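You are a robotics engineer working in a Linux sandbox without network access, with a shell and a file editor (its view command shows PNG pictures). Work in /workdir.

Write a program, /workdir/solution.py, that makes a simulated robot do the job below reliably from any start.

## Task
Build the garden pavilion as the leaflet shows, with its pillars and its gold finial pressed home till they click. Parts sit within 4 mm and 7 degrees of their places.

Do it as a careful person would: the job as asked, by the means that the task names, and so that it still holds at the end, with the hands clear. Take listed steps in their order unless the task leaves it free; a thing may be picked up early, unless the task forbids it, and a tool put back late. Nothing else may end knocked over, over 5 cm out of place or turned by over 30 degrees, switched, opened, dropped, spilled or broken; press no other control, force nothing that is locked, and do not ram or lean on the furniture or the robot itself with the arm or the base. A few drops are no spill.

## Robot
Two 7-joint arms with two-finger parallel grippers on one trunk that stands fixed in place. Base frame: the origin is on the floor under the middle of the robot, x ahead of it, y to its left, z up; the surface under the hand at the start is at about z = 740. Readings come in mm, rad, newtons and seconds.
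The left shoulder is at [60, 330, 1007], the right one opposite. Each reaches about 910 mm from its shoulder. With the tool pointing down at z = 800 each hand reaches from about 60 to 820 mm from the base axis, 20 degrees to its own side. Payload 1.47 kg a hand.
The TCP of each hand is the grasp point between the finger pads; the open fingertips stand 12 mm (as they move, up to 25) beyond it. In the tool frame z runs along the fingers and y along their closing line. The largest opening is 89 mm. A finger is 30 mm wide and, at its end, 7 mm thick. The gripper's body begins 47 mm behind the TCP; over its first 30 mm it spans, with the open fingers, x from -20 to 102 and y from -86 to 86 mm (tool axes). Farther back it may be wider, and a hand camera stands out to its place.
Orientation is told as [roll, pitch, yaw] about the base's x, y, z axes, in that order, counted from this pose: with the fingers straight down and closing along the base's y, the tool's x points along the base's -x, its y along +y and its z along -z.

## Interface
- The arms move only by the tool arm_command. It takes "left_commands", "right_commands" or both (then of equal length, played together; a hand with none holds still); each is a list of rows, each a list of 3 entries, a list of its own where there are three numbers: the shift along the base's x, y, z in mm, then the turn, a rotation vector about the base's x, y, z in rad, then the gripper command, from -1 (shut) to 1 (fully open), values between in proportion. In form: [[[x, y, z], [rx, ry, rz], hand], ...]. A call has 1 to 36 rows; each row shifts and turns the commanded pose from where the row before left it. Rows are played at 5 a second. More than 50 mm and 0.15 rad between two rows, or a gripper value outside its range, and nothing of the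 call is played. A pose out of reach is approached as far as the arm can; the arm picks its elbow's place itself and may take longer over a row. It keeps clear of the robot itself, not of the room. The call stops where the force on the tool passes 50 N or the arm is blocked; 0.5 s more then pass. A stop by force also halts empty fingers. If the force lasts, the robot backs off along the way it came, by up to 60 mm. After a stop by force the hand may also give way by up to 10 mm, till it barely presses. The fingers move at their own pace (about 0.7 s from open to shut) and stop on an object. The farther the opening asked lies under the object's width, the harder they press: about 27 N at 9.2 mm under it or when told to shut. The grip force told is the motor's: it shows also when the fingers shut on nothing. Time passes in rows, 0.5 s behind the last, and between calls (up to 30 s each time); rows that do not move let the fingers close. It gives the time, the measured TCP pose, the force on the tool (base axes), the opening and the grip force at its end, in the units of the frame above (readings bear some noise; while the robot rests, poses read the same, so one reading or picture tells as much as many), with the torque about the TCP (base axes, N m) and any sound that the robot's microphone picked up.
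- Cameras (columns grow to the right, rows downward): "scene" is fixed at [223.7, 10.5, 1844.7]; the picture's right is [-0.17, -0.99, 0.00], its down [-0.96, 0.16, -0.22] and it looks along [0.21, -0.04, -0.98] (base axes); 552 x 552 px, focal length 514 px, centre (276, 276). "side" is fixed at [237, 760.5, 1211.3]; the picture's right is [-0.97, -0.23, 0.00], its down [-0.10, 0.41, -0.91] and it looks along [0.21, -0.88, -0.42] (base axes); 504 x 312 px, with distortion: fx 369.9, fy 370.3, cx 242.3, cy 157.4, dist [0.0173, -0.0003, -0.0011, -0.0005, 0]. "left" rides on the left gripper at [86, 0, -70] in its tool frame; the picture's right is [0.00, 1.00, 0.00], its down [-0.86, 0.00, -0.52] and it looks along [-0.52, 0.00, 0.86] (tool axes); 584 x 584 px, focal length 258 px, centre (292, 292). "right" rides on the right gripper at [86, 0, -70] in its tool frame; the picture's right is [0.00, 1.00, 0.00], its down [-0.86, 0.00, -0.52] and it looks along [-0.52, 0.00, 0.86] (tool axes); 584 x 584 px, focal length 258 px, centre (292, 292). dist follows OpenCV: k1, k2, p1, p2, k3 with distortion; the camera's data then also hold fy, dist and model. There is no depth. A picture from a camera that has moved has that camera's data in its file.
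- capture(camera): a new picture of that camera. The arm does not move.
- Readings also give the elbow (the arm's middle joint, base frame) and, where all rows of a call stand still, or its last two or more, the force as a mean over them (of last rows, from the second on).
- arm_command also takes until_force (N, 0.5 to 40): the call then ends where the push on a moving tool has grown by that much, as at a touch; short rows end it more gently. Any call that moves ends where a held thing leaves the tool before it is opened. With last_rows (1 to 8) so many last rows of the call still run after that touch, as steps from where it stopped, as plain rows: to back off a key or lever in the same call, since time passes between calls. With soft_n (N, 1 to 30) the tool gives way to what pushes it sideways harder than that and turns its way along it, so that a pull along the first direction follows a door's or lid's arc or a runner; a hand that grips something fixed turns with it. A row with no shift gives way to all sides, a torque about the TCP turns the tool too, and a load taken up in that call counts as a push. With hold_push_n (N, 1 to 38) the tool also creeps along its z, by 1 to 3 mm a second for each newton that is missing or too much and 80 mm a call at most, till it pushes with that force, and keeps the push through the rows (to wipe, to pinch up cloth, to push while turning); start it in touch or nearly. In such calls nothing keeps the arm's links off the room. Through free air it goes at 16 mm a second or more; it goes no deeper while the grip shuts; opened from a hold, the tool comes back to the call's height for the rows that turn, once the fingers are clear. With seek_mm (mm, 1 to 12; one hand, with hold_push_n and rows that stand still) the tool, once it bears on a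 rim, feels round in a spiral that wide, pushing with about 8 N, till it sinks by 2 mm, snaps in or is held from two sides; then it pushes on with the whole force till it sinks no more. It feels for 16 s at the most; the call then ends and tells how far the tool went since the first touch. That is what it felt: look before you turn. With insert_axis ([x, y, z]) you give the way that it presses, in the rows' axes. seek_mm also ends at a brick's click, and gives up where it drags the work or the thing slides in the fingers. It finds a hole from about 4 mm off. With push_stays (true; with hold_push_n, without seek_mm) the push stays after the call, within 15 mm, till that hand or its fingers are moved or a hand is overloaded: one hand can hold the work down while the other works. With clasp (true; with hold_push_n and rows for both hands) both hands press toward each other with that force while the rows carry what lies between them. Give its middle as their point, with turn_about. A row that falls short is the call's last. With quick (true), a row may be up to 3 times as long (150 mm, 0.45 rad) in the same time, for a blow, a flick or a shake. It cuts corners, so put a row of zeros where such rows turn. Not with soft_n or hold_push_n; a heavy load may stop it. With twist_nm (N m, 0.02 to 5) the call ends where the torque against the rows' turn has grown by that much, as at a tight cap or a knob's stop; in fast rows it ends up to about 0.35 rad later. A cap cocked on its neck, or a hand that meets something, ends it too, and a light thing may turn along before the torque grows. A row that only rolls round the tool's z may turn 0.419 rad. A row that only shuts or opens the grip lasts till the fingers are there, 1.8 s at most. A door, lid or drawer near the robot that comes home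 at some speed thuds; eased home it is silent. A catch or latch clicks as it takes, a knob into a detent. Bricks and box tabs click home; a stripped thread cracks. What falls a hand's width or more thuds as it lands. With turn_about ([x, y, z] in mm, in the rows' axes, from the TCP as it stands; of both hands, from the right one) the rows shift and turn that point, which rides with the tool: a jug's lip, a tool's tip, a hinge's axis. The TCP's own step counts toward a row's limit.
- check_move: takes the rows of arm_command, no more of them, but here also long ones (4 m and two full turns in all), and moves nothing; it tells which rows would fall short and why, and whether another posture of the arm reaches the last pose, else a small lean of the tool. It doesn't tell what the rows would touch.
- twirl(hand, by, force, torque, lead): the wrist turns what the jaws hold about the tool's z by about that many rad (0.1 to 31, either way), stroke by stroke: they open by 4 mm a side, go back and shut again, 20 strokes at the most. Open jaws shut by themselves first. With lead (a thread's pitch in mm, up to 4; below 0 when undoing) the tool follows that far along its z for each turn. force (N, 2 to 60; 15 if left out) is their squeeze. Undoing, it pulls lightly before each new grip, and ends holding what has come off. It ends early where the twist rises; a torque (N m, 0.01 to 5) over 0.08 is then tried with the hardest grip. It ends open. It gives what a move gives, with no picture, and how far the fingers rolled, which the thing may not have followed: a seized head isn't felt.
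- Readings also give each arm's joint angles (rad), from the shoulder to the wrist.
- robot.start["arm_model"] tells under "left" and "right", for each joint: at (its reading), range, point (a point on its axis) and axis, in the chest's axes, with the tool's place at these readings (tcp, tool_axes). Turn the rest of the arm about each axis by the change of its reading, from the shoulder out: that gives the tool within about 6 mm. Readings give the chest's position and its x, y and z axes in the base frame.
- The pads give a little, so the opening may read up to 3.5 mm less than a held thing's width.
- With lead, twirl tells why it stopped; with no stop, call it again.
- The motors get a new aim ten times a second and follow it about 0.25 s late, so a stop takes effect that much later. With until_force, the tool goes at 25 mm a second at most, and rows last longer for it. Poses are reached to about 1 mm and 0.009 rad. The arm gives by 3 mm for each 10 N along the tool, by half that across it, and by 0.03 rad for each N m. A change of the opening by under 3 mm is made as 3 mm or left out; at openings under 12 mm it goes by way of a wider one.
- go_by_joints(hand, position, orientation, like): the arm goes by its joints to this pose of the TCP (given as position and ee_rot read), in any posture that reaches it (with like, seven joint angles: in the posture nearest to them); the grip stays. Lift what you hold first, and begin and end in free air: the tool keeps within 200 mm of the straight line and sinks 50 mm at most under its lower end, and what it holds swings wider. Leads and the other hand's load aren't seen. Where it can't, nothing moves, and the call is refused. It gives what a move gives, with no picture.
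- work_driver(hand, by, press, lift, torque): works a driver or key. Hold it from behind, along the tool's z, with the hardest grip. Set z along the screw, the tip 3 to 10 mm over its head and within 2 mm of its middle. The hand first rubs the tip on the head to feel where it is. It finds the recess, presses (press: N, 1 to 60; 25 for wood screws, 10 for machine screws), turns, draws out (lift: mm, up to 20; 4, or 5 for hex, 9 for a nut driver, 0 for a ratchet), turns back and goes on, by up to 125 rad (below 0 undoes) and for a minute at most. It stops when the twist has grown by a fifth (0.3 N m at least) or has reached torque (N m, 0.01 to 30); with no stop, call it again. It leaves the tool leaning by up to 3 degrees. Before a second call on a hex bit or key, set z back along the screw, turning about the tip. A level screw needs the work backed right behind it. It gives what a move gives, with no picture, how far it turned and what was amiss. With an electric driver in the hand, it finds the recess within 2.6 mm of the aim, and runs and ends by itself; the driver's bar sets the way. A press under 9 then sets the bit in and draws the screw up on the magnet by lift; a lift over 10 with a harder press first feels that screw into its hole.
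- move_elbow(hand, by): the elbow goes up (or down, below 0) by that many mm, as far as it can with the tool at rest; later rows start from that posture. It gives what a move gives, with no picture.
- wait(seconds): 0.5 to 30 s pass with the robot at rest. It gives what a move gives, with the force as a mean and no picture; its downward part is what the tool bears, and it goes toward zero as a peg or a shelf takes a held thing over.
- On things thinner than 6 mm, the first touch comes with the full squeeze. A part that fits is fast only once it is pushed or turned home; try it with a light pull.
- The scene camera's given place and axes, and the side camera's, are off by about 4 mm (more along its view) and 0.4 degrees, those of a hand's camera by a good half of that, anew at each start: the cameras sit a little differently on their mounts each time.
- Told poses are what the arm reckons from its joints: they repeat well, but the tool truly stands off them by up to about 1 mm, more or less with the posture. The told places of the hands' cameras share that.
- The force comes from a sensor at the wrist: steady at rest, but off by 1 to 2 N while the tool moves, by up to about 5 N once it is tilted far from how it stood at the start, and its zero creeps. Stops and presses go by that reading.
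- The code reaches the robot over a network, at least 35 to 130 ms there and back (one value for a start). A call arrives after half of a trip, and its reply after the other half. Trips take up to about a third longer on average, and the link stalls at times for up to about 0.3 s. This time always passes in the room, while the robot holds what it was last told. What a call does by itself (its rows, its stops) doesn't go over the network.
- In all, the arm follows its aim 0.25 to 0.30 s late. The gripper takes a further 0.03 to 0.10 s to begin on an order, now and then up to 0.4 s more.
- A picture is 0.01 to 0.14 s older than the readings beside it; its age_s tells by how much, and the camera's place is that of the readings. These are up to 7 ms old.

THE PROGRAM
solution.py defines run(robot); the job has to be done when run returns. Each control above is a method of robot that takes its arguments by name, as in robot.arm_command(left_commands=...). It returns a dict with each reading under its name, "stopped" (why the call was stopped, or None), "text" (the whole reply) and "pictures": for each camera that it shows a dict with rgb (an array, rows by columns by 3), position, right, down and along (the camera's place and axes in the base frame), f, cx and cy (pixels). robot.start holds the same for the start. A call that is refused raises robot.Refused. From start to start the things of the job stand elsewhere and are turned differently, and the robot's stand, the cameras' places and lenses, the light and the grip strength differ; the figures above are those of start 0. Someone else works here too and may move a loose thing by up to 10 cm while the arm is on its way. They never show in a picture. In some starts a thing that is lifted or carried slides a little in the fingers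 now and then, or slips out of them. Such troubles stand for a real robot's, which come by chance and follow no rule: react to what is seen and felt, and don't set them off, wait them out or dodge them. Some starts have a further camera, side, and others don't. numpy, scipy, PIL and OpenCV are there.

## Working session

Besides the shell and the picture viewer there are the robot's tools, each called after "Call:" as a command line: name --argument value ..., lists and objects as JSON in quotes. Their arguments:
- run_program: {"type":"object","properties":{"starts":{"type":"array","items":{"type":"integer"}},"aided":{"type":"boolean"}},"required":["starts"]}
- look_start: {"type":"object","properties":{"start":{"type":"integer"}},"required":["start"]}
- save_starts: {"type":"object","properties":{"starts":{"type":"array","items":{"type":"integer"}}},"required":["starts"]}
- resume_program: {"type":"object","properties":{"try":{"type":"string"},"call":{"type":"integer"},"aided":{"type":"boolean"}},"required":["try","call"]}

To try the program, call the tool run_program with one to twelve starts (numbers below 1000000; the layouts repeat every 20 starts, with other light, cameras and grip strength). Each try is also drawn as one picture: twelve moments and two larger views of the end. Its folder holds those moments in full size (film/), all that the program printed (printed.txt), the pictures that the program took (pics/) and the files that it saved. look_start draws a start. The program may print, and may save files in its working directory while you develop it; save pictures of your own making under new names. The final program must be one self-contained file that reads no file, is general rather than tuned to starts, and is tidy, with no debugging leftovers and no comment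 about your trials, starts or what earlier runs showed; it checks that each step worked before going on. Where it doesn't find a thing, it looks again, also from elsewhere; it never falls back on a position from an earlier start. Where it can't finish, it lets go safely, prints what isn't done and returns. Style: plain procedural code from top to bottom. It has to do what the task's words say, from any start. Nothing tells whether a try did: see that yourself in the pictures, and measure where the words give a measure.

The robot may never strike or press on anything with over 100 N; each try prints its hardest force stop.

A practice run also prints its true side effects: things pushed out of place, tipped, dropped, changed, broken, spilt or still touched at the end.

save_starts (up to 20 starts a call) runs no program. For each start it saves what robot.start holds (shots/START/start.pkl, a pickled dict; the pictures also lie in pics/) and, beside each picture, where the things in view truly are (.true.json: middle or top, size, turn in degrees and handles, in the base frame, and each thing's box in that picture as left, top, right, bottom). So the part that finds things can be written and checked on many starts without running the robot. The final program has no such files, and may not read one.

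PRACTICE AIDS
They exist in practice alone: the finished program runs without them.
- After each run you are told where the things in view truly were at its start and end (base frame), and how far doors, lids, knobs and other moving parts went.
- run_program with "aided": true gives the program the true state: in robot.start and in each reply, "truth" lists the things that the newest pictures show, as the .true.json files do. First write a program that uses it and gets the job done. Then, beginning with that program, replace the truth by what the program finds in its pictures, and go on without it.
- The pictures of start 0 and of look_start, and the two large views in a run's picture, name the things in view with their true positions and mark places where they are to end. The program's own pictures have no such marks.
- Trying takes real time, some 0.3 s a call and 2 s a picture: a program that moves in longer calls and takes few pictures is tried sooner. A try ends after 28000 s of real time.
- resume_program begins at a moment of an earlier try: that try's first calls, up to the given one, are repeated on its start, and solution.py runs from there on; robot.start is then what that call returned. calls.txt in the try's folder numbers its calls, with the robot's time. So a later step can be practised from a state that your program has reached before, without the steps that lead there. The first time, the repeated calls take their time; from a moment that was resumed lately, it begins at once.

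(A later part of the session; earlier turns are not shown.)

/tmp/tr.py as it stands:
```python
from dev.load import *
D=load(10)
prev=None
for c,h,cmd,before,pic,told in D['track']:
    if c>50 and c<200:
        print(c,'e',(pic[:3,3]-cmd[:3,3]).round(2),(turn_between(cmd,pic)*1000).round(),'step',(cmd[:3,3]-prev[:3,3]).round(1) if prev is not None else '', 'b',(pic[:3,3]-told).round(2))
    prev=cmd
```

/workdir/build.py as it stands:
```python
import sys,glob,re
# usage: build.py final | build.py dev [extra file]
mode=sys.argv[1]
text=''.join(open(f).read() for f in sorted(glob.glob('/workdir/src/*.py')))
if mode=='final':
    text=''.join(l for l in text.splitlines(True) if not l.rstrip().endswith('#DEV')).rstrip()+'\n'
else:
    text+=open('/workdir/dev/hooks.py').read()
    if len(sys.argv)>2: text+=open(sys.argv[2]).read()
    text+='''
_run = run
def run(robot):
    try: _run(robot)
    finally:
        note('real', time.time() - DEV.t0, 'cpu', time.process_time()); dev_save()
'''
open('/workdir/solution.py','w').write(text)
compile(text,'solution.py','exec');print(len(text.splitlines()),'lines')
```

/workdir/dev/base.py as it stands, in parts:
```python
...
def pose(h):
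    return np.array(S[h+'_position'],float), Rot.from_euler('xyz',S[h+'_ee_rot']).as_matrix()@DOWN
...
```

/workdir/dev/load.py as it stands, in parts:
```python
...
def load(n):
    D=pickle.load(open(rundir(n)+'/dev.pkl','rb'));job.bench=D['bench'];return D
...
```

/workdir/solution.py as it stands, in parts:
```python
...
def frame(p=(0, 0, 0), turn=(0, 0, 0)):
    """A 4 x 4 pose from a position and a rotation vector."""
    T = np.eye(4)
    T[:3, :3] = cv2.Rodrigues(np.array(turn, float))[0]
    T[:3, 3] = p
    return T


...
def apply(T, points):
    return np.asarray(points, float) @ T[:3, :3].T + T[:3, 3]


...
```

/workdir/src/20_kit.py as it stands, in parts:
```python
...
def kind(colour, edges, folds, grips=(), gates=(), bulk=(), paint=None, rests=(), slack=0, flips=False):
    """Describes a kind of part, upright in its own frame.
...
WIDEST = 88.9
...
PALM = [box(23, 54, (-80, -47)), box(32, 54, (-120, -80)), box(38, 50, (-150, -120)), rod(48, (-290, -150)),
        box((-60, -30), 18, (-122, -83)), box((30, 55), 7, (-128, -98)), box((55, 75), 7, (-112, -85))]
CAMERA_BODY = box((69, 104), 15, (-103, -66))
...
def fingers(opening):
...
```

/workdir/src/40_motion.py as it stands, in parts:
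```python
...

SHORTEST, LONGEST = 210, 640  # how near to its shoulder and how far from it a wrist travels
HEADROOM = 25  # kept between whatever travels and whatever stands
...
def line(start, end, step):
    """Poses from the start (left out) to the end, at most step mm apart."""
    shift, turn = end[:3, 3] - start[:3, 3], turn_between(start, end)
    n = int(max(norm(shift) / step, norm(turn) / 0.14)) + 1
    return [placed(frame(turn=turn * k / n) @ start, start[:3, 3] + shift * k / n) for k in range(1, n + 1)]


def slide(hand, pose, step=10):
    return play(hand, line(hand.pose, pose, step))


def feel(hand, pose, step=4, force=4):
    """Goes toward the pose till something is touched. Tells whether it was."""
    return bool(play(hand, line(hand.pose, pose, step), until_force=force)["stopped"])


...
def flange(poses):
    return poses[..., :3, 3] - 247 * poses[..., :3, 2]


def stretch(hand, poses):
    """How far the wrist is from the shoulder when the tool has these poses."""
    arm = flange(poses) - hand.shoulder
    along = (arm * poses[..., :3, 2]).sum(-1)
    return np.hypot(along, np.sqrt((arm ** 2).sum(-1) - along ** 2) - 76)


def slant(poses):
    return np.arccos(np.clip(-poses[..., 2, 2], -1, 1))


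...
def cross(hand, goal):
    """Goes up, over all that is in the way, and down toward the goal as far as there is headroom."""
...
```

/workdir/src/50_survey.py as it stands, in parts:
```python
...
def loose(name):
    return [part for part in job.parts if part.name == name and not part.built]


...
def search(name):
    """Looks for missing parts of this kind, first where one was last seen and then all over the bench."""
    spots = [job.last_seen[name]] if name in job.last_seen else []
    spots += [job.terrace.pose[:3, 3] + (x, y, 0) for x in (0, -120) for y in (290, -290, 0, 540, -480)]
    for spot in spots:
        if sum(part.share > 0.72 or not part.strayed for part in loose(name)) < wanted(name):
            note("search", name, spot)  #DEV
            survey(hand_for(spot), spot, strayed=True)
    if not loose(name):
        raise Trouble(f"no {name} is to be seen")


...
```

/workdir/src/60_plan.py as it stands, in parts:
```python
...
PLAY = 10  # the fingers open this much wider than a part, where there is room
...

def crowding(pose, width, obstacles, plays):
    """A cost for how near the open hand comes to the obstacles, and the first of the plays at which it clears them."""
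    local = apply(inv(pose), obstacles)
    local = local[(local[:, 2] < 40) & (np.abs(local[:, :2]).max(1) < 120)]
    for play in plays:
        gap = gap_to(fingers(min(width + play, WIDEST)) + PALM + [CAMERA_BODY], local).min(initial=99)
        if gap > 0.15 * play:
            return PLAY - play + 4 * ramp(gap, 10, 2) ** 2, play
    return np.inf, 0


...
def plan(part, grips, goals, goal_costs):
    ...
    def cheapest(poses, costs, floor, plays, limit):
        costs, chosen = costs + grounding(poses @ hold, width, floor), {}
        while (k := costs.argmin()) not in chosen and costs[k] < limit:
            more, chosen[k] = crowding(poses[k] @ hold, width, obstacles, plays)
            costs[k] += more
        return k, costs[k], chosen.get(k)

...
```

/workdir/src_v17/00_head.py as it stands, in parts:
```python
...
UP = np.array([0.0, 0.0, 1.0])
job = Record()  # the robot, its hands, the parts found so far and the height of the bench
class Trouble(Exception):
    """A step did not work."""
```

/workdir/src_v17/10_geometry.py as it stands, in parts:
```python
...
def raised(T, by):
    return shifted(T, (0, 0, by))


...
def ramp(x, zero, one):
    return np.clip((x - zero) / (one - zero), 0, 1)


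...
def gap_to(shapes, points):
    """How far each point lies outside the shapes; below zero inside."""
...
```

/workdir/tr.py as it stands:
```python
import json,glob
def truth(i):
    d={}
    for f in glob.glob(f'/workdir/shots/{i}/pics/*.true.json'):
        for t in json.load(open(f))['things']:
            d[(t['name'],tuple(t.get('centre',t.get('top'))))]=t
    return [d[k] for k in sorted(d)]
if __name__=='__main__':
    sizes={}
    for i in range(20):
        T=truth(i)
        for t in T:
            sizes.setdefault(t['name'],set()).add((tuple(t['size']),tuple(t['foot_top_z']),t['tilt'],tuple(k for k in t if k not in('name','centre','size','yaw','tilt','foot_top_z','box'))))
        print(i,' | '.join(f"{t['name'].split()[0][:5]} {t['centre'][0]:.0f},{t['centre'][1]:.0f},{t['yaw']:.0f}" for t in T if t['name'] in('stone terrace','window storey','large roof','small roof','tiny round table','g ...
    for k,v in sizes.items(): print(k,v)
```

View /workdir/runs/022_start12/film.png

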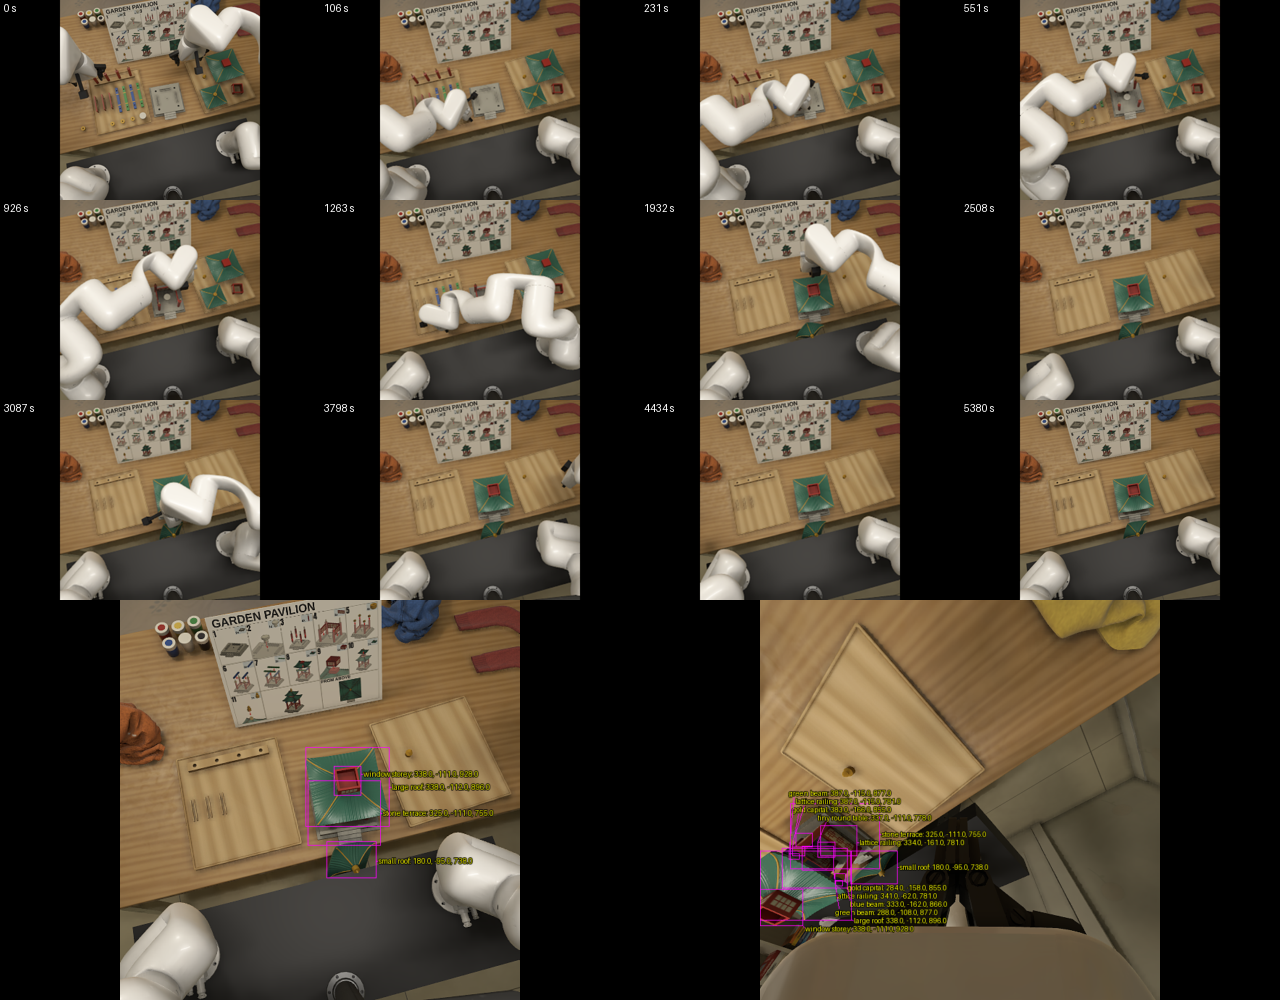

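```bash
cd /workdir && cat > dev/t_arm.py <<'E'
import pickle,numpy as np,sys
sys.path.insert(0,'/workdir')
import solution as S
from solution import *
np.set_printoptions(suppress=True,precision=1,linewidth=200)
s=pickle.load(open('shots/0/start.pkl','rb'))
def fk(name,q):
    m=s['arm_model'][name]; T=np.eye(4); P=[];A=[]
    for p,a,d in zip(m['point'],m['axis'],np.array(q)-m['at']):
        P.append(apply(T,p)+s['chest position']); A.append(T[:3,:3]@a)
        T=T@frame(p,np.array(a)*d)@frame(-np.array(p))
    return np.array(P),np.array(A),apply(T,m['tcp'])+s['chest position']
if __name__=='__main__':
    P,A,t=fk('right',[-0.0,1.13,1.0,1.7,0.68,0.2,-2.0]); print(P,A,t)
    st=pickle.load(open('runs/022_start12/state/789.pkl','rb'))
    print(st['terrace'].pose[:3,3])
    for p in st['parts']:
        if p.name=='pillar':
            top=apply(p.pose,(0,0,118)); w,e=P[4],P[3]; u=np.clip((top-w)@(e-w)/norm(e-w)**2,0,1); print(top,u,norm(w+u*(e-w)-top), top-w-u*(e-w))
E
python3 -m dev.t_arm
```

```text
[[  60.  -330.  1007. ]
 [  60.  -330.  1007. ]
 [ 325.  -330.  1132. ]
 [ 337.  -285.8 1106.4]
 [ 447.2    8.4  949.5]
 [ 447.2    8.4  949.5]
 [ 511.9   86.2  879.1]] [[ 0.   0.   1. ]
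 [-0.   1.   0. ]
 [ 0.9  0.   0.4]
 [-0.4  0.5  0.8]
 [ 0.1  0.8 -0.5]
 [ 0.3  0.5  0.8]
 [-0.1  0.9 -0.5]] [500.1 216.3 805.8]
[356.3 -91.2 740.8]
[309.3 -38.4 882.8] 0.15001769680458737 151.3236117065148 [-121.4   -2.7  -90.2]
[ 403.4 -143.9  882.8] 0.3176747647468591 130.8675743991667 [  -8.8  -58.9 -116.5]
[ 303.4 -138.3  882.8] 0.39367490815165856 165.9092883279766 [-100.4  -30.9 -128.4]
[409.1 -44.1 882.7] 0.07432077632270877 89.34888050918416 [-29.9 -30.6 -78.4]
```

```bash
cd /workdir && cp -r src src_v22 && cat > /tmp/e.py <<'E'
from dev.ed import *
sub('40','''    return bool(play(hand, line(hand.pose, pose, step), until_force=force)["stopped"])
''','''    stopped = play(hand, line(hand.pose, pose, step), until_force=force)["stopped"]
    if "blocked" in str(stopped):
        slide(hand, raised(hand.pose, 50))
        raise Trouble(f"the {hand.name} arm met something")
    return bool(stopped)
''')
sub('60','''def crowding(pose, width, obstacles, plays):
    """A cost for how near the open hand comes to the obstacles, and the first of the plays at which it clears them."""
    local = apply(inv(pose), obstacles)
    local = local[(local[:, 2] < 40) & (np.abs(local[:, :2]).max(1) < 120)]
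    for play in plays:
        gap = gap_to(fingers(min(width + play, WIDEST)) + PALM + [CAMERA_BODY], local).min(initial=99)
        if gap > 0.15 * play:
            return PLAY - play + 4 * ramp(gap, 10, 2) ** 2, play
    return np.inf, 0
''','''def forearm_clears(hand, pose, obstacles):
    """Whether the forearm keeps off the obstacles. Its place is less sure the more the tool is slanted."""
    inward = np.cross(np.cross(pose[:3, 2], hand.shoulder - flange(pose)), pose[:3, 2])
    wrist = flange(pose) + WRIST * inward / norm(inward)
    forearm = (hand.shoulder - wrist) / 2 + 0.3 * np.sqrt(max(LONGEST ** 2 - stretch(hand, pose) ** 2, 0)) * UP
    along = np.clip((obstacles - wrist) @ forearm / (forearm @ forearm), 0, 1)
    return norm(obstacles - wrist - np.outer(along, forearm), axis=1).min() > 95 + 30 * slant(pose)


def crowding(hand, pose, width, obstacles, plays):
    """A cost for how near the open hand comes to the obstacles, and the first of the plays at which it clears them."""
    local = apply(inv(pose), obstacles)
    local = local[(local[:, 2] < 40) & (np.abs(local[:, :2]).max(1) < 120)]
    for play in plays:
        gap = gap_to(fingers(min(width + play, WIDEST)) + PALM + [CAMERA_BODY], local).min(initial=99)
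        if gap > 0.15 * play and forearm_clears(hand, pose, obstacles[::7]):
            return PLAY - play + 4 * ramp(gap, 10, 2) ** 2, play
    return np.inf, 0
''')
sub('60','crowding(poses[k] @ hold, width','crowding(hand, poses[k] @ hold, width')
sub('40','along ** 2) - 76)','along ** 2) - WRIST)')
sub('40','''SHORTEST, LONGEST =''','''WRIST = 76  # how far the wrist's middle lies off the tool's axis
SHORTEST, LONGEST =''')
sub('50','''    if not loose(name):
        raise Trouble(f"no {name} is to be seen")''','''    if not loose(name):
        job.setbacks += 5
        raise Trouble(f"no {name} is to be seen")''')
E
python3 -c "exec(open('/tmp/e.py').read())" && python3 build.py dev && cat dev/t_setup.py dev/load.py && ls dev && cat >> dev/t_arm.py <<'E'
    from types import SimpleNamespace as R
    h=R(shoulder=np.array([60,-330,1007.]))
    z=A[6]; x=np.cross([0,0,1],z); x/=norm(x); T=np.eye(4); T[:3,:3]=np.c_[x,np.cross(z,x),z]; T[:3,3]=[494.5,206.6,798.5]
    obs=np.vstack([apply(p.pose,p.kind.points) for p in st['parts']])
    for dz in range(-30,80,10): print(dz,forearm_clears(h,raised(T,dz),obs[::7]))
E
python3 -m dev.t_arm | tail -11
```

```text
1694 lines
# t_setup.py RUN.START:STATE:CALL:name ... : plan a set-up from saved state, the found part taken from fits at CALL
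from dev.load import *
import time
def restore(run,call):
    vars(job).update(pickle.load(open(f'{rundir(run)}/state/{call}.pkl','rb')))
    for p in job.parts: p.kind=KIT[p.name]
    old = job.places; job.places = leaflet()
    for a, b in zip(job.places, old): a.part, a.clicked, a.presses = b.part, b.clicked, b.presses
if __name__=='__main__':
  for a in sys.argv[1:]:
    run,st,c,name=a.split(':');D=load(run);restore(run,st);c=int(c)
    V=[view(D,i) for i,v in enumerate(D['views']) if v['call']<=c][-4:]
    name=[n for n in KIT if n.startswith(name)][0]
    t=time.time();n=len(job.parts);find([name],V,np.mean([v.camera[:3,3] for v in V],0),True);part=max(job.parts[n:],key=lambda p:p.share)
    print('find',round(time.time()-t),part.pose[:3,2]);t=time.time()
    for pl in next_places()[:1]:
        w=plan(part,part.kind.grips[:1],[goal_of(pl)],[0]);print(' direct',round(w.cost,1),w.cost<99 and (w.play,dev_way(w)),round(time.time()-t))
    for rest in part.kind.rests:
        t=time.time();w=plan(part,part.kind.grips,*bare_spots(part,rest,V))
        print(' rest',round(rest/DEG),round(w.cost,1),round(time.time()-t),'s',w.cost<999 and (w.hand.name,w.width,w.play,w.goal[:3,3],w.goal[:3,2],dev_way(w),w.hold[:3,3]))
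        if w.cost<999: break
import sys,glob,pickle
sys.path.insert(0,'/workdir/dev')
from vis import tile
for f in sorted(glob.glob('/workdir/src/*.py'))+['/workdir/dev/hooks.py']: exec(compile(open(f).read(),f,'exec'))
DEV.log=sys.stdout
job.random=np.random.default_rng(0);job.parts=[];job.bench=740.
def rundir(n): n=str(n).split('.');return glob.glob(f'/workdir/runs/{int(n[0]):03d}_start'+(n[1] if len(n)>1 else '*'))[0]
def load(n):
    D=pickle.load(open(rundir(n)+'/dev.pkl','rb'));job.bench=D['bench'];return D
def view(D,i,cam=None):
    v=D['views'][i];rgb=cv2.imdecode(v['png'],1)
    ld=v['load'] and new_part(v['load'][1],v['tool']@v['load_pose'])
    return Record(index=i,call=v['call'],rgb=rgb,light=(rgb.astype('f')/255)**2.2,camera=v['camera'],tool=v['tool'],f=v['f'],centre=v['centre'],opening=v['opening'],hand=Record(name=v['hand'],grey=v['grey']),load=ld,load_pose=v['load_pose'],maps={},free=None)
def draw(v,group,size=500,half=None,centre=None,col=(0,255,255),gam=0.8):
    P=np.vstack([project(v,apply(T,p.kind.points)) for p,T in group]).clip(0,583) if group else np.array([[0,0],[583,583]])
    c=(P.min(0)+P.max(0))/2 if centre is None else np.array(centre,float)
    h=half or np.ptp(P,axis=0).max()/2+12;s=size/(2*h)
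    M=np.array([[s,0,-(c[0]-h)*s],[0,s,-(c[1]-h)*s]])
    im=cv2.warpAffine(v.rgb[:,:,::-1],M,(size,size),flags=cv2.INTER_CUBIC);im=(255*(im/255.)**gam).astype('uint8')
    if group and col:
        for u in visible_edges(v,group)[1]:
            q=M@np.r_[u,1];cv2.circle(im,(int(q[0]*8),int(q[1]*8)),6 if s>2 else 2,col,-1,cv2.LINE_AA,3)
    cv2.putText(im,f'v{v.index} c{v.call}',(2,12),0,.4,(255,255,255),1)
    return im
def refit_setup(D,k):
    F=D['fits'][k];ps={i:new_part(n,T) for i,n,T in F['parts']};job.parts=list(ps.values())
    group=[(ps.get(i) or new_part(n,T),T) for i,n,T in F['group']]
    V=[view(D,i) for i in F['views']]
    for v,i in zip(V,F['views']):
        if v.load: v.load=ps.get(D['views'][i]['load'][0],v.load)
    return F,group,V
def moved(group,result): M=result@inv(group[0][1]);return [(p,M@T) for p,T in group]
def save(ims,n,name='a'): cv2.imwrite(f'/workdir/pics/{name}.png',tile(ims,n))
base.py
cal0.pkl
cal0.py
col.py
data0.py
dims.py
ed.py
fit0.py
gam.py
head.py
hooks.py
load.py
one.py
resume.py
sh.py
t_arm.py
t_bare.py
t_false.py
t_find.py
t_inhand.py
t_load.py
t_plan.py
t_setup.py
tr2.py
v.py
vis.py
x_drop.py
x_elbow.py
x_low.py
x_reach.py
x_resume.py
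x_survey.py
-30 False
-20 False
-10 False
0 False
10 False
20 False
30 False
40 False
50 False
60 False
70 False
```

```bash
cd /workdir && cat dev/t_plan.py; cat >> dev/t_arm.py <<'E'
    def gap(hand,pose,obstacles):
        inward = np.cross(np.cross(pose[:3, 2], hand.shoulder - flange(pose)), pose[:3, 2])
        wrist = flange(pose) + WRIST * inward / norm(inward)
        forearm = (hand.shoulder - wrist) / 2 + 0.3 * np.sqrt(max(LONGEST ** 2 - stretch(hand, pose) ** 2, 0)) * UP
        along = np.clip((obstacles - wrist) @ forearm / (forearm @ forearm), 0, 1)
        print(flange(pose),wrist,wrist+forearm,stretch(hand,pose),norm(obstacles - wrist - np.outer(along, forearm), axis=1).min())
    gap(h,T,obs)
E
python3 -m dev.t_arm | tail -1
python3 - <<'E'
# true wrist vs flange for slanted poses in all logs
import re,glob,numpy as np,sys
sys.path.insert(0,'/workdir')
from dev.t_arm import *
rows=[]
for f in glob.glob('/workdir/runs/02[02]_*/log.txt')+glob.glob('/workdir/runs/01[89]_*/log.txt'):
    for l in open(f):
        m=re.search(r'\. ([lr]) \d+ \{.until_force.: 3.* j \[([^]]*)\]',l)
        if m:
            name={'l':'left','r':'right'}[m[1]]; P,A,t=fk(name,[float(x) for x in m[2].split()])
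            if A[6][2]>-0.8:
                fl=t-247*A[6]; inw=np.cross(np.cross(A[6],P[0]-fl),A[6]); w=fl+76*inw/norm(inw)
                print(name[0],'flange',fl,'true',P[4]-fl,'model',w-fl,'elbow',P[3])
E
```

```text
from dev.load import *
from tr import truth
NAME={'tiny round table':'table','gold capital':'capital','lattice railing':'railing','stone terrace':'terrace'}
def layout(i):
    job.robot=Record(start=pickle.load(open(f'/workdir/shots/{i}/start.pkl','rb')))
    job.hands=new_hand('left',1),new_hand('right',-1);job.places=leaflet();job.bench=740.;job.setbacks=0
    T={}
    for t in truth(i): T.setdefault(NAME.get(t['name'],t['name']),[]).append(t)
    t=T['terrace'][0];P=yawed((t['yaw']+90)*DEG,t['centre'][:2]+[740])@frame((12,0,0))
    job.terrace=new_part('terrace',P);job.terrace.built=True;job.parts=[job.terrace]
    t=T['table'][0];B=yawed((t['yaw']+90)*DEG,t['centre'][:2]+[746])
    add=lambda n,x,y,z=0:job.parts.append(new_part(n,B@frame((x,y,z))))
    add('table',0,0)
    for k in range(3): add('capital',0,54+52*k);add('railing',118,143+38*k,0)
    for k in range(4): add(('green beam','blue beam')[k%2],118,-9+38*k);add('pillar',237,15+60*k,12.4)
    c=max(T['capital'],key=lambda t:t['centre'][1]) if 'capital' in T else None
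    if c and c['foot_top_z'][0]<743: job.parts.append(new_part('capital',frame(c['centre'][:2]+[740])))
    else: add('capital',0,210)
    for n in('large roof','small roof','window storey'): t=T[n][0];job.parts.append(new_part(n,yawed(t['yaw']*DEG,t['centre'][:2]+[746])))
    t=T['small roof'][0];job.parts.append(new_part('finial',yawed((t['yaw']+90)*DEG,t['centre'][:2]+[746])@frame((144,23,0))))
if __name__=='__main__':
  for i in map(int,sys.argv[1:]):
    layout(i);out=[];t0=time.time()
    while todo:=[p for p in job.places if not p.part]:
        todo=[p for p in todo if p.name==todo[0].name]
        o=[(plan(q,q.kind.grips[:1],[goal_of(p)],[0]),q,p) for p in todo for q in job.parts if q.name==p.name and not q.built]
        hard=max(todo,key=lambda p:min(e[0].cost for e in o if e[2] is p))
        b,q,p=min([e for e in o if e[2] is hard],key=lambda e:e[0].cost)
        out.append(f"{p.name[:2]}:{b.cost:.1f}"+(b.hand.name[0]+(f"{np.arcsin((b.goal@b.hold)[2,0])/DEG:.0f}" if abs((b.goal@b.hold)[2,0])>.01 else '') if b.cost<99 else ''))
        q.pose=goal_of(p);q.built=True;p.part=q
    print(i,round(time.time()-t0),' '.join(out))
[513.8  -7.9 919.4] [439.1 -19.3 911.1] [ 249.6 -174.7 1079.1] 499.4645091440188 44.04854088958729
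l flange [261.2  57.4 525. ] true [  9.1 -43.4 497.6] model [-40.   62.2  17.6] elbow [ 152.8  231.5 1272.1]
r flange [ 365.8 -142.8  909. ] true [-35.4  36.5  56.6] model [-75.1 -11.9  -0.4] elbow [ 201.5 -253.2 1257.3]
l flange [420.1  35.8 520.1] true [ -2.2  15.8 499.4] model [-58.4  47.7   9.7] elbow [ 223.8  243.9 1240.1]
l flange [431.   17.4 632.8] true [-73.8  62.3 490.2] model [-58.1  48.9  -3.2] elbow [ 122.3  277.6 1293.3]
l flange [375.9 -84.  592.3] true [-35.1  38.4 496.9] model [-46.1  60.3   3.7] elbow [ 142.5  190.9 1256.8]
l flange [502.4 -42.7 583. ] true [-36.   30.4 497.4] model [-58.   48.9   4.4] elbow [ 219.6  195.6 1219.2]
l flange [528.8  21.1 649.2] true [-81.4  64.9 488.6] model [-63.6  41.3  -4.3] elbow [ 183.8  275.5 1272.1]
l flange [472.9  36.2 567.5] true [-32.3  53.5 495.7] model [-63.4  41.8   3. ] elbow [ 208.5  267.8 1257.4]
l flange [436.8 -57.9 571.3] true [-32.8  33.9 497.4] model [-52.9  54.4   4.4] elbow [ 189.9  196.2 1239. ]
l flange [471.2 -93.4 578.5] true [-67.3  69.3 490.2] model [-52.9  54.5  -3.2] elbow [ 189.9  196.2 1239. ]
l flange [471.2 -93.4 578.5] true [-67.3  69.3 490.2] model [-52.9  54.5  -3.2] elbow [ 189.9  196.2 1239. ]
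l flange [504.7 -44.6 627.4] true [-73.8  62.3 490.2] model [-58.1  48.9  -3.2] elbow [ 184.2  225.4 1256.4]
l flange [511.3 -50.2 578.5] true [-73.8  62.3 490.2] model [-58.1  48.9  -3.2] elbow [ 202.6  209.9 1239. ]
l flange [547.   -3.2 578.5] true [-79.6  54.6 490.2] model [-62.7  42.9  -3.2] elbow [ 213.9  224.7 1239. ]
r flange [ 83.5 -75.  891.2] true [44.4  0.1 61.8] model [ 38.4 -65.2   7.1] elbow [ 132.8 -218.8 1273.3]
l flange [251.9 294.4 531.3] true [ 28.8 -57.5 495.5] model [-67.5  29.5  18.9] elbow [  83.9  326.3 1303.6]
r flange [169.4 -21.6 901.4] true [ 26.2 -53.9 -46.7] model [ 39.5 -55.4 -33.8] elbow [ -16.7  -72.2 1134.5]
l flange [491.8  59.  638. ] true [-46.9  21.7 496.9] model [-63.6  41.5   3.8] elbow [ 180.9  267.6 1271.7]
l flange [531.   29.  645.5] true [-86.1  51.7 489.4] model [-63.4  41.7  -3.8] elbow [ 180.9  267.6 1271.7]
l flange [466.9 -12.8 620.2] true [-36.   30.4 497.4] model [-58.   48.9   4.4] elbow [ 184.2  225.4 1256.4]
l flange [428.3 -49.3 654.7] true [-67.2  69.3 490.2] model [-52.9  54.5  -3.2] elbow [ 136.3  251.4 1283.7]
l flange [ 367.4 -142.6  582.6] true [-46.  107.  485.9] model [-42.5  62.7  -6.1] elbow [ 179.3  223.6 1258.1]
l flange [319.2   3.2 595.8] true [-29.2  37.  497.4] model [-47.2  59.4   4.4] elbow [ 110.6  266.2 1293.3]
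l flange [ 436.5 -144.4  610. ] true [-60.   75.7 490.2] model [-47.2  59.5  -3.2] elbow [ 175.9  183.9 1239. ]
l flange [442.7 -59.9 617.7] true [-64.2  82.5 488.6] model [-53.8  53.5  -4.3] elbow [ 170.5  251.9 1272.1]
l flange [ 317. -149.  614.] true [-47.4  88.4 489.4] model [-35.2  67.2  -3.8] elbow [ 136.2  217.2 1271.7]
l flange [381.1 -74.7 588.7] true [-29.2  37.  497.4] model [-47.2  59.4   4.4] elbow [ 160.9  202.8 1256.4]
l flange [ 411.8 -113.4  595.9] true [-59.9  75.7 490.2] model [-47.2  59.5  -3.2] elbow [ 160.9  202.8 1256.4]
l flange [384.6 -79.  541.5] true [-29.2  37.  497.4] model [-47.2  59.4   4.4] elbow [ 175.9  183.9 1239. ]
l flange [352.8 195.7 556.2] true [ -0.8 193.3 460.7] model [-72.4 -15.4  17.2] elbow [ 140.2  343.3 1293.3]
l flange [336.8 -18.9 586.2] true [-29.3  37.  497.4] model [-47.2  59.4   4.4] elbow [ 128.1  244.2 1283.7]
l flange [367.5 -57.6 593.4] true [-60.   75.7 490.2] model [-47.2  59.5  -3.2] elbow [ 128.1  244.2 1283.7]
l flange [340.3 -23.3 546.1] true [-29.3  37.  497.4] model [-47.2  59.4   4.4] elbow [ 144.9  223.  1271.4]
l flange [499.9 370.1 659. ] true [-314.3 -240.4  304.9] model [-29.9  63.   30.3] elbow [ 141.1  263.5 1285.5]
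l flange [ 374.2 -159.4  627.4] true [-52.1  81.3 490.2] model [-41.   63.9  -3.2] elbow [ 147.7  193.4 1256.4]
l flange [ 342.2 -109.4  541.5] true [-25.4  39.7 497.4] model [-41.   63.8   4.4] elbow [ 160.7  173.1 1239. ]
l flange [ 342.2 -109.4  541.5] true [-25.4  39.7 497.4] model [-41.   63.8   4.4] elbow [ 160.7  173.1 1239. ]
l flange [574.9 411.6 654. ] true [-251.4 -310.9  299.6] model [-52.4  50.4  22.2] elbow [ 136.3  166.  1243.4]
l flange [500.2  33.5 626.2] true [-372.1   40.6  330.9] model [14.4 72.9 15.9] elbow [ 138.7  224.9 1274.1]
l flange [ 360.3 -137.7  642.4] true [-52.1  81.3 490.2] model [-41.   63.9  -3.2] elbow [ 133.8  215.  1271.4]
r flange [521.2   1.  939.3] true [-72.5   7.4  21.9] model [-74.2 -11.8 -11.6] elbow [ 333.9 -285.8 1114.7]
r flange [512.2   1.  893.5] true [-69.9   7.4  29. ] model [-75.  -11.8  -4.1] elbow [ 343.3 -285.8 1086.8]
r flange [514.6   4.7 899.5] true [-72.4   3.7  23. ] model [-74.6 -13.3  -5.4] elbow [ 343.3 -285.8 1086.8]
r flange [514.6   4.7 899.5] true [-72.4   3.7  23. ] model [-74.6 -13.3  -5.4] elbow [ 343.3 -285.8 1086.8]
r flange [514.6   4.7 899.5] true [-72.4   3.7  23. ] model [-74.6 -13.3  -5.4] elbow [ 343.3 -285.8 1086.8]
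l flange [500.  257.5 531.2] true [-66.5   5.4 495.1] model [-74.2  16.4   1.2] elbow [ 194.1  336.3 1272.6]
l flange [245.8 -43.7 596. ] true [-17.   44.5 497.3] model [-34.4  67.6   4.4] elbow [  99.4  258.9 1293.3]
l flange [365.1 -54.6 603.7] true [-29.2  37.  497.4] model [-47.2  59.4   4.4] elbow [ 144.9  223.  1271.4]
l flange [ 393.8 -189.9  642.9] true [-52.1  81.3 490.2] model [-41.   63.9  -3.2] elbow [ 160.7  173.1 1239. ]
l flange [ 301.4 -144.3  620.2] true [-21.3  42.1 497.4] model [-34.4  67.6   4.4] elbow [ 133.7  185.3 1256.4]
l flange [330.5 -91.3 664.3] true [-52.1  81.3 490.2] model [-41.   63.9  -3.2] elbow [ 104.   261.5 1293.3]
l flange [ 413.1 -115.   675.3] true [-59.9  75.7 490.2] model [-47.2  59.5  -3.2] elbow [ 144.9  223.  1271.4]
l flange [ 287.  -116.1  664.3] true [-43.7  86.1 490.2] model [-34.4  67.7  -3.2] elbow [  96.9  257.4 1293.3]
l flange [506.  -45.7 529.6] true [-36.   30.4 497.4] model [-58.   48.9   4.4] elbow [ 235.   182.6 1197.3]
l flange [ 615.7 -138.1  589.5] true [-110.9   93.5  478.1] model [-57.5  48.5 -10.7] elbow [ 248.7  171.1 1173.5]
l flange [604.9 -42.8 601.2] true [-79.6  54.6 490.2] model [-62.7  42.9  -3.2] elbow [ 248.9  200.8 1197.3]
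l flange [486.4  38.2 588.7] true [-38.8  26.7 497.4] model [-62.6  42.8   4.4] elbow [ 194.   238.3 1256.4]
l flange [ 481.9 -104.5  610. ] true [-67.2  69.3 490.2] model [-52.9  54.5  -3.2] elbow [ 189.9  196.2 1239. ]
l flange [527.2 -63.5 594. ] true [-36.   30.4 497.4] model [-58.   48.9   4.4] elbow [ 235.   182.6 1197.3]
l flange [565.  -95.3 601.2] true [-73.8  62.3 490.2] model [-58.1  48.9  -3.2] elbow [ 235.   182.6 1197.3]
l flange [565.  -95.3 601.2] true [-73.8  62.3 490.2] model [-58.1  48.9  -3.2] elbow [ 235.   182.6 1197.3]
r flange [ 385.7 -201.8  863.4] true [-23.7  36.4  62.4] model [-74.8   1.   13.6] elbow [ 229.5 -252.5 1239.1]
l flange [465.2 -29.9 572.9] true [-22.   49.  496.7] model [-58.5  48.3   4.3] elbow [ 210.7  220.5 1239.1]
l flange [503.6 -61.  580.2] true [-60.4  80.1 489.4] model [-58.8  48.1  -3.3] elbow [ 210.7  220.5 1239.1]
l flange [503.6 -61.  580.2] true [-60.4  80.1 489.4] model [-58.8  48.1  -3.3] elbow [ 210.7  220.5 1239.1]
l flange [423.  237.  528.6] true [ -95.2 -137.5  470.8] model [-55.9  49.4  14.5] elbow [ 145.7  225.3 1272.1]
l flange [477.9  44.  635.2] true [-38.8  26.7 497.4] model [-62.6  42.8   4.4] elbow [ 172.8  252.8 1271.4]
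l flange [518.7  16.1 642.4] true [-79.6  54.6 490.2] model [-62.7  42.9  -3.2] elbow [ 172.8  252.8 1271.4]
l flange [364.3 266.2 536.5] true [ 20.5 -73.5 493.7] model [-68.2  27.9  18.5] elbow [ 160.9  287.3 1283.7]
r flange [219.  -41.4 895.4] true [ -7.8 -52.3 -54.6] model [ 26.5 -68.7 -18.8] elbow [  56.2  -71.9 1155.2]
l flange [456.  -77.8 635.7] true [-32.8  33.9 497.4] model [-52.9  54.4   4.4] elbow [ 189.9  196.2 1239. ]
l flange [456.  -77.8 635.7] true [-32.8  33.9 497.4] model [-52.9  54.4   4.4] elbow [ 189.9  196.2 1239. ]
l flange [456.  -77.8 635.7] true [-32.8  33.9 497.4] model [-52.9  54.4   4.4] elbow [ 189.9  196.2 1239. ]
l flange [456.  -77.8 635.7] true [-32.8  33.9 497.4] model [-52.9  54.4   4.4] elbow [ 189.9  196.2 1239. ]
l flange [449.  -86.  637.3] true [-17.1  51.  496.7] model [-53.4  53.9   4.3] elbow [ 199.1  206.  1239.1]
l flange [449.  -86.  637.3] true [-17.1  51.  496.7] model [-53.4  53.9   4.3] elbow [ 199.1  206.  1239.1]
l flange [ 484.1 -120.8  644.6] true [-52.2  85.8 489.4] model [-53.7  53.7  -3.3] elbow [ 199.1  206.  1239.1]
l flange [ 484.1 -120.8  644.6] true [-52.2  85.8 489.4] model [-53.7  53.7  -3.3] elbow [ 199.1  206.  1239.1]
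l flange [511.2 116.1 545.8] true [-63.3  31.1 494.6] model [-69.8  30.1   0.6] elbow [ 185.1  230.5 1258.1]
l flange [440.5 221.8 527.5] true [-96.   19.8 489.9] model [-72.5  22.6  -3.3] elbow [ 135.5  300.6 1293.4]
l flange [570.  -18.9 642.9] true [-79.7  54.6 490.2] model [-62.7  42.9  -3.2] elbow [ 213.9  224.7 1239. ]
l flange [ 526.2 -150.   635.2] true [-67.2  69.3 490.2] model [-52.9  54.5  -3.2] elbow [ 219.4  165.8 1197.3]
l flange [458.6 375.7 589.2] true [ -48.9 -295.3  400. ] model [-63.6  30.8  28. ] elbow [ 196.8  204.2 1239.5]
l flange [517.4 -33.6 608.1] true [-29.6 325.  378.3] model [-75.6  -2.1   7.4] elbow [ 246.2  324.8 1239.1]
l flange [438.1  59.5 604.7] true [-26.9 308.3 392.2] model [-73.8 -10.7  14.5] elbow [ 192.7  360.1 1271.7]
l flange [446.4 -48.2 585.1] true [-14.6 304.8 395.6] model [-75.7   0.7   6.8] elbow [ 220.8  308.6 1256.5]
l flange [ 346.4 -232.5  614.2] true [-110.1  288.1  393.1] model [-56.9  26.  -43.2] elbow [ 119.2  237.8 1283.7]
l flange [ 422.5 -126.8  529.6] true [-29.2  37.  497.4] model [-47.2  59.4   4.4] elbow [ 202.2  150.8 1197.3]
l flange [571.3 226.6 564.3] true [-123.4   -7.4  484.1] model [-71.7  24.5  -6.4] elbow [ 194.4  314.5 1272.1]
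l flange [ 538.7 -199.2  654.7] true [-239.8   18.8  437.9] model [-31.2  68.9  -7.4] elbow [ 147.7  118.8 1197.5]
l flange [449.4 351.3 665. ] true [-298.3 -296.   270.2] model [-40.5  53.7  35.5] elbow [ -95.2  136.8 1171.9]
l flange [ 505.9 -129.2  623.1] true [-67.2  69.3 490.2] model [-52.9  54.5  -3.2] elbow [ 205.4  180.3 1219.2]
l flange [ 511.4 -134.8  568.3] true [-67.2  69.3 490.2] model [-52.9  54.5  -3.2] elbow [ 219.4  165.8 1197.3]
l flange [466.2 -88.3 529.6] true [-32.8  33.9 497.4] model [-52.9  54.4   4.4] elbow [ 219.4  165.8 1197.3]
l flange [469.2 455.8 669.4] true [-264.2 -311.   288.3] model [-39.9  54.5  34.8] elbow [ 139.8  256.6 1284.2]
l flange [ 421.5 -125.5  627.4] true [-60.   75.7 490.2] model [-47.2  59.5  -3.2] elbow [ 160.9  202.8 1256.4]
l flange [384.6 -79.1 541.5] true [-29.3  37.  497.4] model [-47.2  59.4   4.4] elbow [ 175.9  183.9 1239. ]
l flange [384.6 -79.1 541.5] true [-29.3  37.  497.4] model [-47.2  59.4   4.4] elbow [ 175.9  183.9 1239. ]
l flange [384.6 -79.1 541.5] true [-29.3  37.  497.4] model [-47.2  59.4   4.4] elbow [ 175.9  183.9 1239. ]
l flange [ 390. -184.  594.] true [-25.4  39.7 497.4] model [-41.   63.8   4.4] elbow [ 183.6  137.4 1197.3]
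l flange [ 390. -184.  594.] true [-25.4  39.7 497.4] model [-41.   63.8   4.4] elbow [ 183.6  137.4 1197.3]
l flange [ 457.9 -171.4  623.1] true [-60.   75.7 490.2] model [-47.2  59.5  -3.2] elbow [ 189.7  166.5 1219.2]
l flange [ 305.3 -151.9  571.3] true [-21.3  42.1 497.4] model [-34.4  67.6   4.4] elbow [ 144.6  163.8 1239. ]
l flange [ 340.3 -220.7  642.9] true [-43.8  86.1 490.2] model [-34.4  67.7  -3.2] elbow [ 144.6  163.8 1239. ]
l flange [ 315.4 -171.7  551.5] true [-21.4  42.1 497.4] model [-34.4  67.6   4.4] elbow [ 154.7  144.  1219.2]
l flange [ 315.4 -171.7  551.5] true [-21.4  42.1 497.4] model [-34.4  67.6   4.4] elbow [ 154.7  144.  1219.2]
l flange [ 337.8 -215.8  558.7] true [-43.8  86.1 490.2] model [-34.4  67.7  -3.2] elbow [ 154.7  144.  1219.2]
l flange [591.9 216.1 609.1] true [-247.   200.8  385.1] model [-56.6 -50.6  -3.2] elbow [ 166.2  334.1 1285. ]
l flange [325.2 -83.1 603.7] true [-25.4  39.7 497.4] model [-41.   63.8   4.4] elbow [ 133.8  215.  1271.4]
l flange [329.1 -89.2 558.9] true [-25.4  39.7 497.4] model [-41.   63.8   4.4] elbow [ 147.7  193.4 1256.4]
l flange [ 297.3 -164.6  567.4] true [-27.9  95.3 489.6] model [-35.1  67.3  -3.3] elbow [ 143.2  190.7 1256.5]
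l flange [ 436.4 -144.4  610. ] true [-59.9  75.7 490.2] model [-47.2  59.5  -3.2] elbow [ 175.9  183.9 1239. ]
l flange [ 436.4 -144.4  610. ] true [-59.9  75.7 490.2] model [-47.2  59.5  -3.2] elbow [ 175.9  183.9 1239. ]
l flange [ 379.4 -194.3  560.8] true [-31.2  96.6 489.2] model [-42.3  63.1  -3.3] elbow [ 185.5  163.4 1219.4]
l flange [ 287.1 -130.8  623.8] true [-35.4  90.9 490. ] model [-34.6  67.6  -3.2] elbow [ 114.7  235.2 1283.8]
l flange [ 305.  -169.6  643.3] true [-31.5  93.1 489.8] model [-34.8  67.5  -3.3] elbow [ 129.3  212.4 1271.5]
l flange [509.3  22.6 521.7] true [-38.9  26.7 497.4] model [-62.6  42.8   4.4] elbow [ 232.2  212.2 1219.2]
l flange [406.5 142.2 639.3] true [  71.7 -188.9  456.9] model [-55.4  37.2  36.4] elbow [ 242.3  192.6 1198. ]
l flange [ 481.9 -104.5  610. ] true [-67.2  69.3 490.2] model [-52.9  54.5  -3.2] elbow [ 189.9  196.2 1239. ]
l flange [591.5  39.6 610. ] true [-84.7  46.4 490.2] model [-66.6  36.4  -3.2] elbow [ 223.6  240.6 1239. ]
l flange [564.1 -14.9 594. ] true [-38.9  26.7 497.4] model [-62.6  42.8   4.4] elbow [ 248.9  200.8 1197.3]
l flange [502.4 -42.6 583. ] true [-36.   30.4 497.4] model [-58.   48.9   4.4] elbow [ 219.6  195.6 1219.2]
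l flange [540.2 -74.5 590.2] true [-73.8  62.3 490.2] model [-58.1  48.9  -3.2] elbow [ 219.6  195.6 1219.2]
l flange [540.2 -74.5 590.2] true [-73.8  62.3 490.2] model [-58.1  48.9  -3.2] elbow [ 219.6  195.6 1219.2]
r flange [157.8 -47.1 893.8] true [ 35.4 -20.8  64. ] model [  6.1 -74.8  12.3] elbow [ 129.2 -212.3 1271.5]
l flange [486.4  38.3 588.7] true [-38.9  26.7 497.4] model [-62.6  42.8   4.4] elbow [ 194.   238.3 1256.4]
l flange [527.2  10.4 595.9] true [-79.7  54.6 490.2] model [-62.7  42.9  -3.2] elbow [ 194.   238.3 1256.4]
l flange [471.1  48.7 558.9] true [-38.9  26.7 497.4] model [-62.6  42.8   4.4] elbow [ 194.   238.3 1256.4]
l flange [612.3 -47.8 635.2] true [-79.6  54.6 490.2] model [-62.7  42.9  -3.2] elbow [ 248.9  200.8 1197.3]
l flange [447.5 -69.  602.8] true [-32.8  33.9 497.4] model [-52.9  54.4   4.4] elbow [ 189.9  196.2 1239. ]
l flange [576.7 -14.7 686.2] true [-235.3  152.2  413.7] model [-55.7  40.1 -32.5] elbow [ 103.3  300.4 1300. ]
l flange [581.1  45.3 660.3] true [-84.7  46.4 490.2] model [-66.6  36.4  -3.2] elbow [ 202.5  252.2 1256.4]
l flange [478.   44.  635.2] true [-38.9  26.7 497.4] model [-62.6  42.8   4.4] elbow [ 172.8  252.8 1271.4]
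l flange [494.4 -36.  675.3] true [-73.8  62.3 490.2] model [-58.1  48.9  -3.2] elbow [ 164.5  242.  1271.4]
l flange [577.3 -23.9 676.8] true [-79.6  54.6 490.2] model [-62.7  42.9  -3.2] elbow [ 213.9  224.7 1239. ]
l flange [406.9 -39.7 636.1] true [-22.9  44.5 497.1] model [-53.   54.3   4.3] elbow [ 161.   238.1 1271.5]
l flange [406.6 -77.1 515.2] true [ -0.8 -64.4 495.4] model [-44.7  58.4  19.2] elbow [ 205.9  112.4 1148.3]
l flange [476.4 -20.7 521.7] true [-36.   30.4 497.4] model [-58.   48.9   4.4] elbow [ 219.6  195.6 1219.2]
l flange [527.2 -63.5 594. ] true [-36.   30.4 497.4] model [-58.   48.9   4.4] elbow [ 235.   182.6 1197.3]
l flange [559.8 -12.  610. ] true [-79.6  54.6 490.2] model [-62.7  42.9  -3.2] elbow [ 213.9  224.7 1239. ]
l flange [465.1 -87.2 627.4] true [-67.2  69.3 490.2] model [-52.9  54.5  -3.2] elbow [ 173.1  213.5 1256.4]
l flange [465.1 -87.2 627.4] true [-67.2  69.3 490.2] model [-52.9  54.5  -3.2] elbow [ 173.1  213.5 1256.4]
l flange [447.2 -68.7 642.4] true [-67.2  69.3 490.2] model [-52.9  54.5  -3.2] elbow [ 155.2  232.  1271.4]
l flange [407.  -27.3 558.9] true [-32.7  33.9 497.4] model [-52.9  54.4   4.4] elbow [ 173.1  213.5 1256.4]
l flange [407.  -27.3 558.9] true [-32.7  33.9 497.4] model [-52.9  54.4   4.4] elbow [ 173.1  213.5 1256.4]
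l flange [441.4 -62.8 566.1] true [-67.2  69.3 490.2] model [-52.9  54.5  -3.2] elbow [ 173.1  213.5 1256.4]
l flange [486.4  38.2 588.7] true [-38.9  26.7 497.4] model [-62.6  42.8   4.4] elbow [ 194.   238.3 1256.4]
l flange [527.2  10.4 595.9] true [-79.7  54.6 490.2] model [-62.7  42.9  -3.2] elbow [ 194.   238.3 1256.4]
l flange [491.   35.1 541.5] true [-38.9  26.7 497.4] model [-62.6  42.8   4.4] elbow [ 213.9  224.7 1239. ]
l flange [463. -85. 583.] true [-32.8  33.9 497.4] model [-52.9  54.4   4.4] elbow [ 205.4  180.3 1219.2]
l flange [ 497.5 -120.4  590.2] true [-67.3  69.3 490.2] model [-52.9  54.5  -3.2] elbow [ 205.4  180.3 1219.2]
l flange [ 497.5 -120.4  590.2] true [-67.3  69.3 490.2] model [-52.9  54.5  -3.2] elbow [ 205.4  180.3 1219.2]
l flange [ 497.5 -120.4  590.2] true [-67.3  69.3 490.2] model [-52.9  54.5  -3.2] elbow [ 205.4  180.3 1219.2]
l flange [ 526.2 -150.   635.2] true [-67.2  69.3 490.2] model [-52.9  54.5  -3.2] elbow [ 219.4  165.8 1197.3]
l flange [519.   15.9 602.8] true [-38.9  26.7 497.4] model [-62.6  42.8   4.4] elbow [ 213.9  224.7 1239. ]
l flange [390.7 -86.8 620.2] true [-29.2  37.  497.4] model [-47.2  59.4   4.4] elbow [ 160.9  202.8 1256.4]
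l flange [414.7  31.1 616. ] true [-36.   30.5 497.4] model [-58.   48.9   4.4] elbow [ 143.8  259.4 1283.7]
l flange [456.1 -77.8 635.7] true [-32.8  33.9 497.4] model [-52.9  54.4   4.4] elbow [ 189.9  196.2 1239. ]
l flange [502.7  -9.4 643.7] true [-87.9  48.1 489.5] model [-58.7  48.2  -3.5] elbow [ 169.6  248.7 1271.5]
l flange [511.7 -50.5 615.9] true [-36.   30.4 497.4] model [-58.   48.9   4.4] elbow [ 219.6  195.6 1219.2]
l flange [511.4 -50.2 578.5] true [-73.8  62.3 490.2] model [-58.1  48.9  -3.2] elbow [ 202.6  209.9 1239. ]
l flange [506.3  24.7 571.3] true [-38.9  26.7 497.4] model [-62.6  42.8   4.4] elbow [ 213.9  224.7 1239. ]
l flange [588.9 106.  485.4] true [-38.8 -65.6 493.8] model [-65.   37.6  11.6] elbow [ 279.1  186.4 1148.3]
l flange [ 553.6 -226.   740.9] true [-350.4  312.4  171.1] model [ -7.1  40.7 -63.8] elbow [ 239.6  239.  1226.2]
l flange [413.1 -43.1 623.8] true [-60.7  76.3 490. ] model [-53.   54.3  -3.2] elbow [ 140.2  255.6 1283.8]
l flange [565.  -95.3 601.2] true [-73.8  62.3 490.2] model [-58.1  48.9  -3.2] elbow [ 235.   182.6 1197.3]
l flange [452.4 -44.2 612. ] true [-79.8  59.3 489.6] model [-53.2  54.2  -3.5] elbow [ 161.   238.1 1271.5]
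l flange [420.2 -17.  560. ] true [-42.1  27.5 497.1] model [-53.2  54.1   4.1] elbow [ 180.6  221.5 1256.5]
l flange [452.  -54.8 567.3] true [-73.9  65.2 489.8] model [-53.   54.4  -3.5] elbow [ 180.6  221.5 1256.5]
l flange [452.  -54.8 567.3] true [-73.9  65.2 489.8] model [-53.   54.4  -3.5] elbow [ 180.6  221.5 1256.5]
l flange [ 490.5 -113.2  642.9] true [-67.3  69.3 490.2] model [-52.9  54.5  -3.2] elbow [ 189.9  196.2 1239. ]
l flange [452.2 -73.9 551.5] true [-32.8  33.9 497.4] model [-52.9  54.4   4.4] elbow [ 205.4  180.3 1219.2]
l flange [452.2 -73.9 551.5] true [-32.8  33.9 497.4] model [-52.9  54.4   4.4] elbow [ 205.4  180.3 1219.2]
l flange [431.9 334.4 542.6] true [-47.4  -4.8 497.3] model [-75.9   0.    4.4] elbow [ 141.3  327.1 1293.3]
l flange [502.4 -42.6 583. ] true [-36.   30.4 497.4] model [-58.   48.9   4.4] elbow [ 219.6  195.6 1219.2]
l flange [540.2 -74.5 590.2] true [-73.8  62.2 490.2] model [-58.1  48.9  -3.2] elbow [ 219.6  195.6 1219.2]
l flange [490.5 -32.7 551.5] true [-36.   30.4 497.4] model [-58.   48.9   4.4] elbow [ 219.6  195.6 1219.2]
l flange [503.7 -20.  552.9] true [-42.   26.6 497.1] model [-58.8  48.    4.1] elbow [ 229.1  208.  1219.4]
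l flange [465.1 -87.2 627.4] true [-67.2  69.3 490.2] model [-52.9  54.5  -3.2] elbow [ 173.1  213.5 1256.4]
l flange [550.1  -5.3 660.3] true [-79.6  54.6 490.2] model [-62.7  42.9  -3.2] elbow [ 194.   238.3 1256.4]
l flange [556.4 -88.1 657.1] true [-73.8  62.3 490.2] model [-58.1  48.9  -3.2] elbow [ 219.6  195.6 1219.2]
l flange [414.7  31.1 616. ] true [-36.   30.5 497.4] model [-58.   48.9   4.4] elbow [ 143.8  259.4 1283.7]
l flange [494.7 -36.2 635.7] true [-36.   30.4 497.4] model [-58.   48.9   4.4] elbow [ 202.6  209.9 1239. ]
l flange [461.8 -58.6 645.5] true [-74.1  67.7 489.4] model [-53.9  53.5  -3.8] elbow [ 166.1  244.8 1271.7]
l flange [ 498.2 -107.1  644.6] true [-84.1  54.8 489.4] model [-52.1  55.2  -3.3] elbow [ 179.9  187.4 1239.1]
l flange [447.3   3.7 635.2] true [-36.   30.5 497.4] model [-58.   48.9   4.4] elbow [ 164.5  242.  1271.4]
r flange [ 456.3 -536.6  870.9] true [-36.5  38.4  54.6] model [-66.1  26.   27. ] elbow [ 204.9 -500.6 1203.2]
l flange [533.2 129.5 565.2] true [-106.8   32.9  487. ] model [-69.7  29.7  -5.5] elbow [ 167.1  249.1 1272.6]
l flange [ 506.9 -142.1  659.1] true [-49.7  88.5 489.2] model [-54.   53.4  -3.3] elbow [ 216.1  191.7 1219.4]
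```

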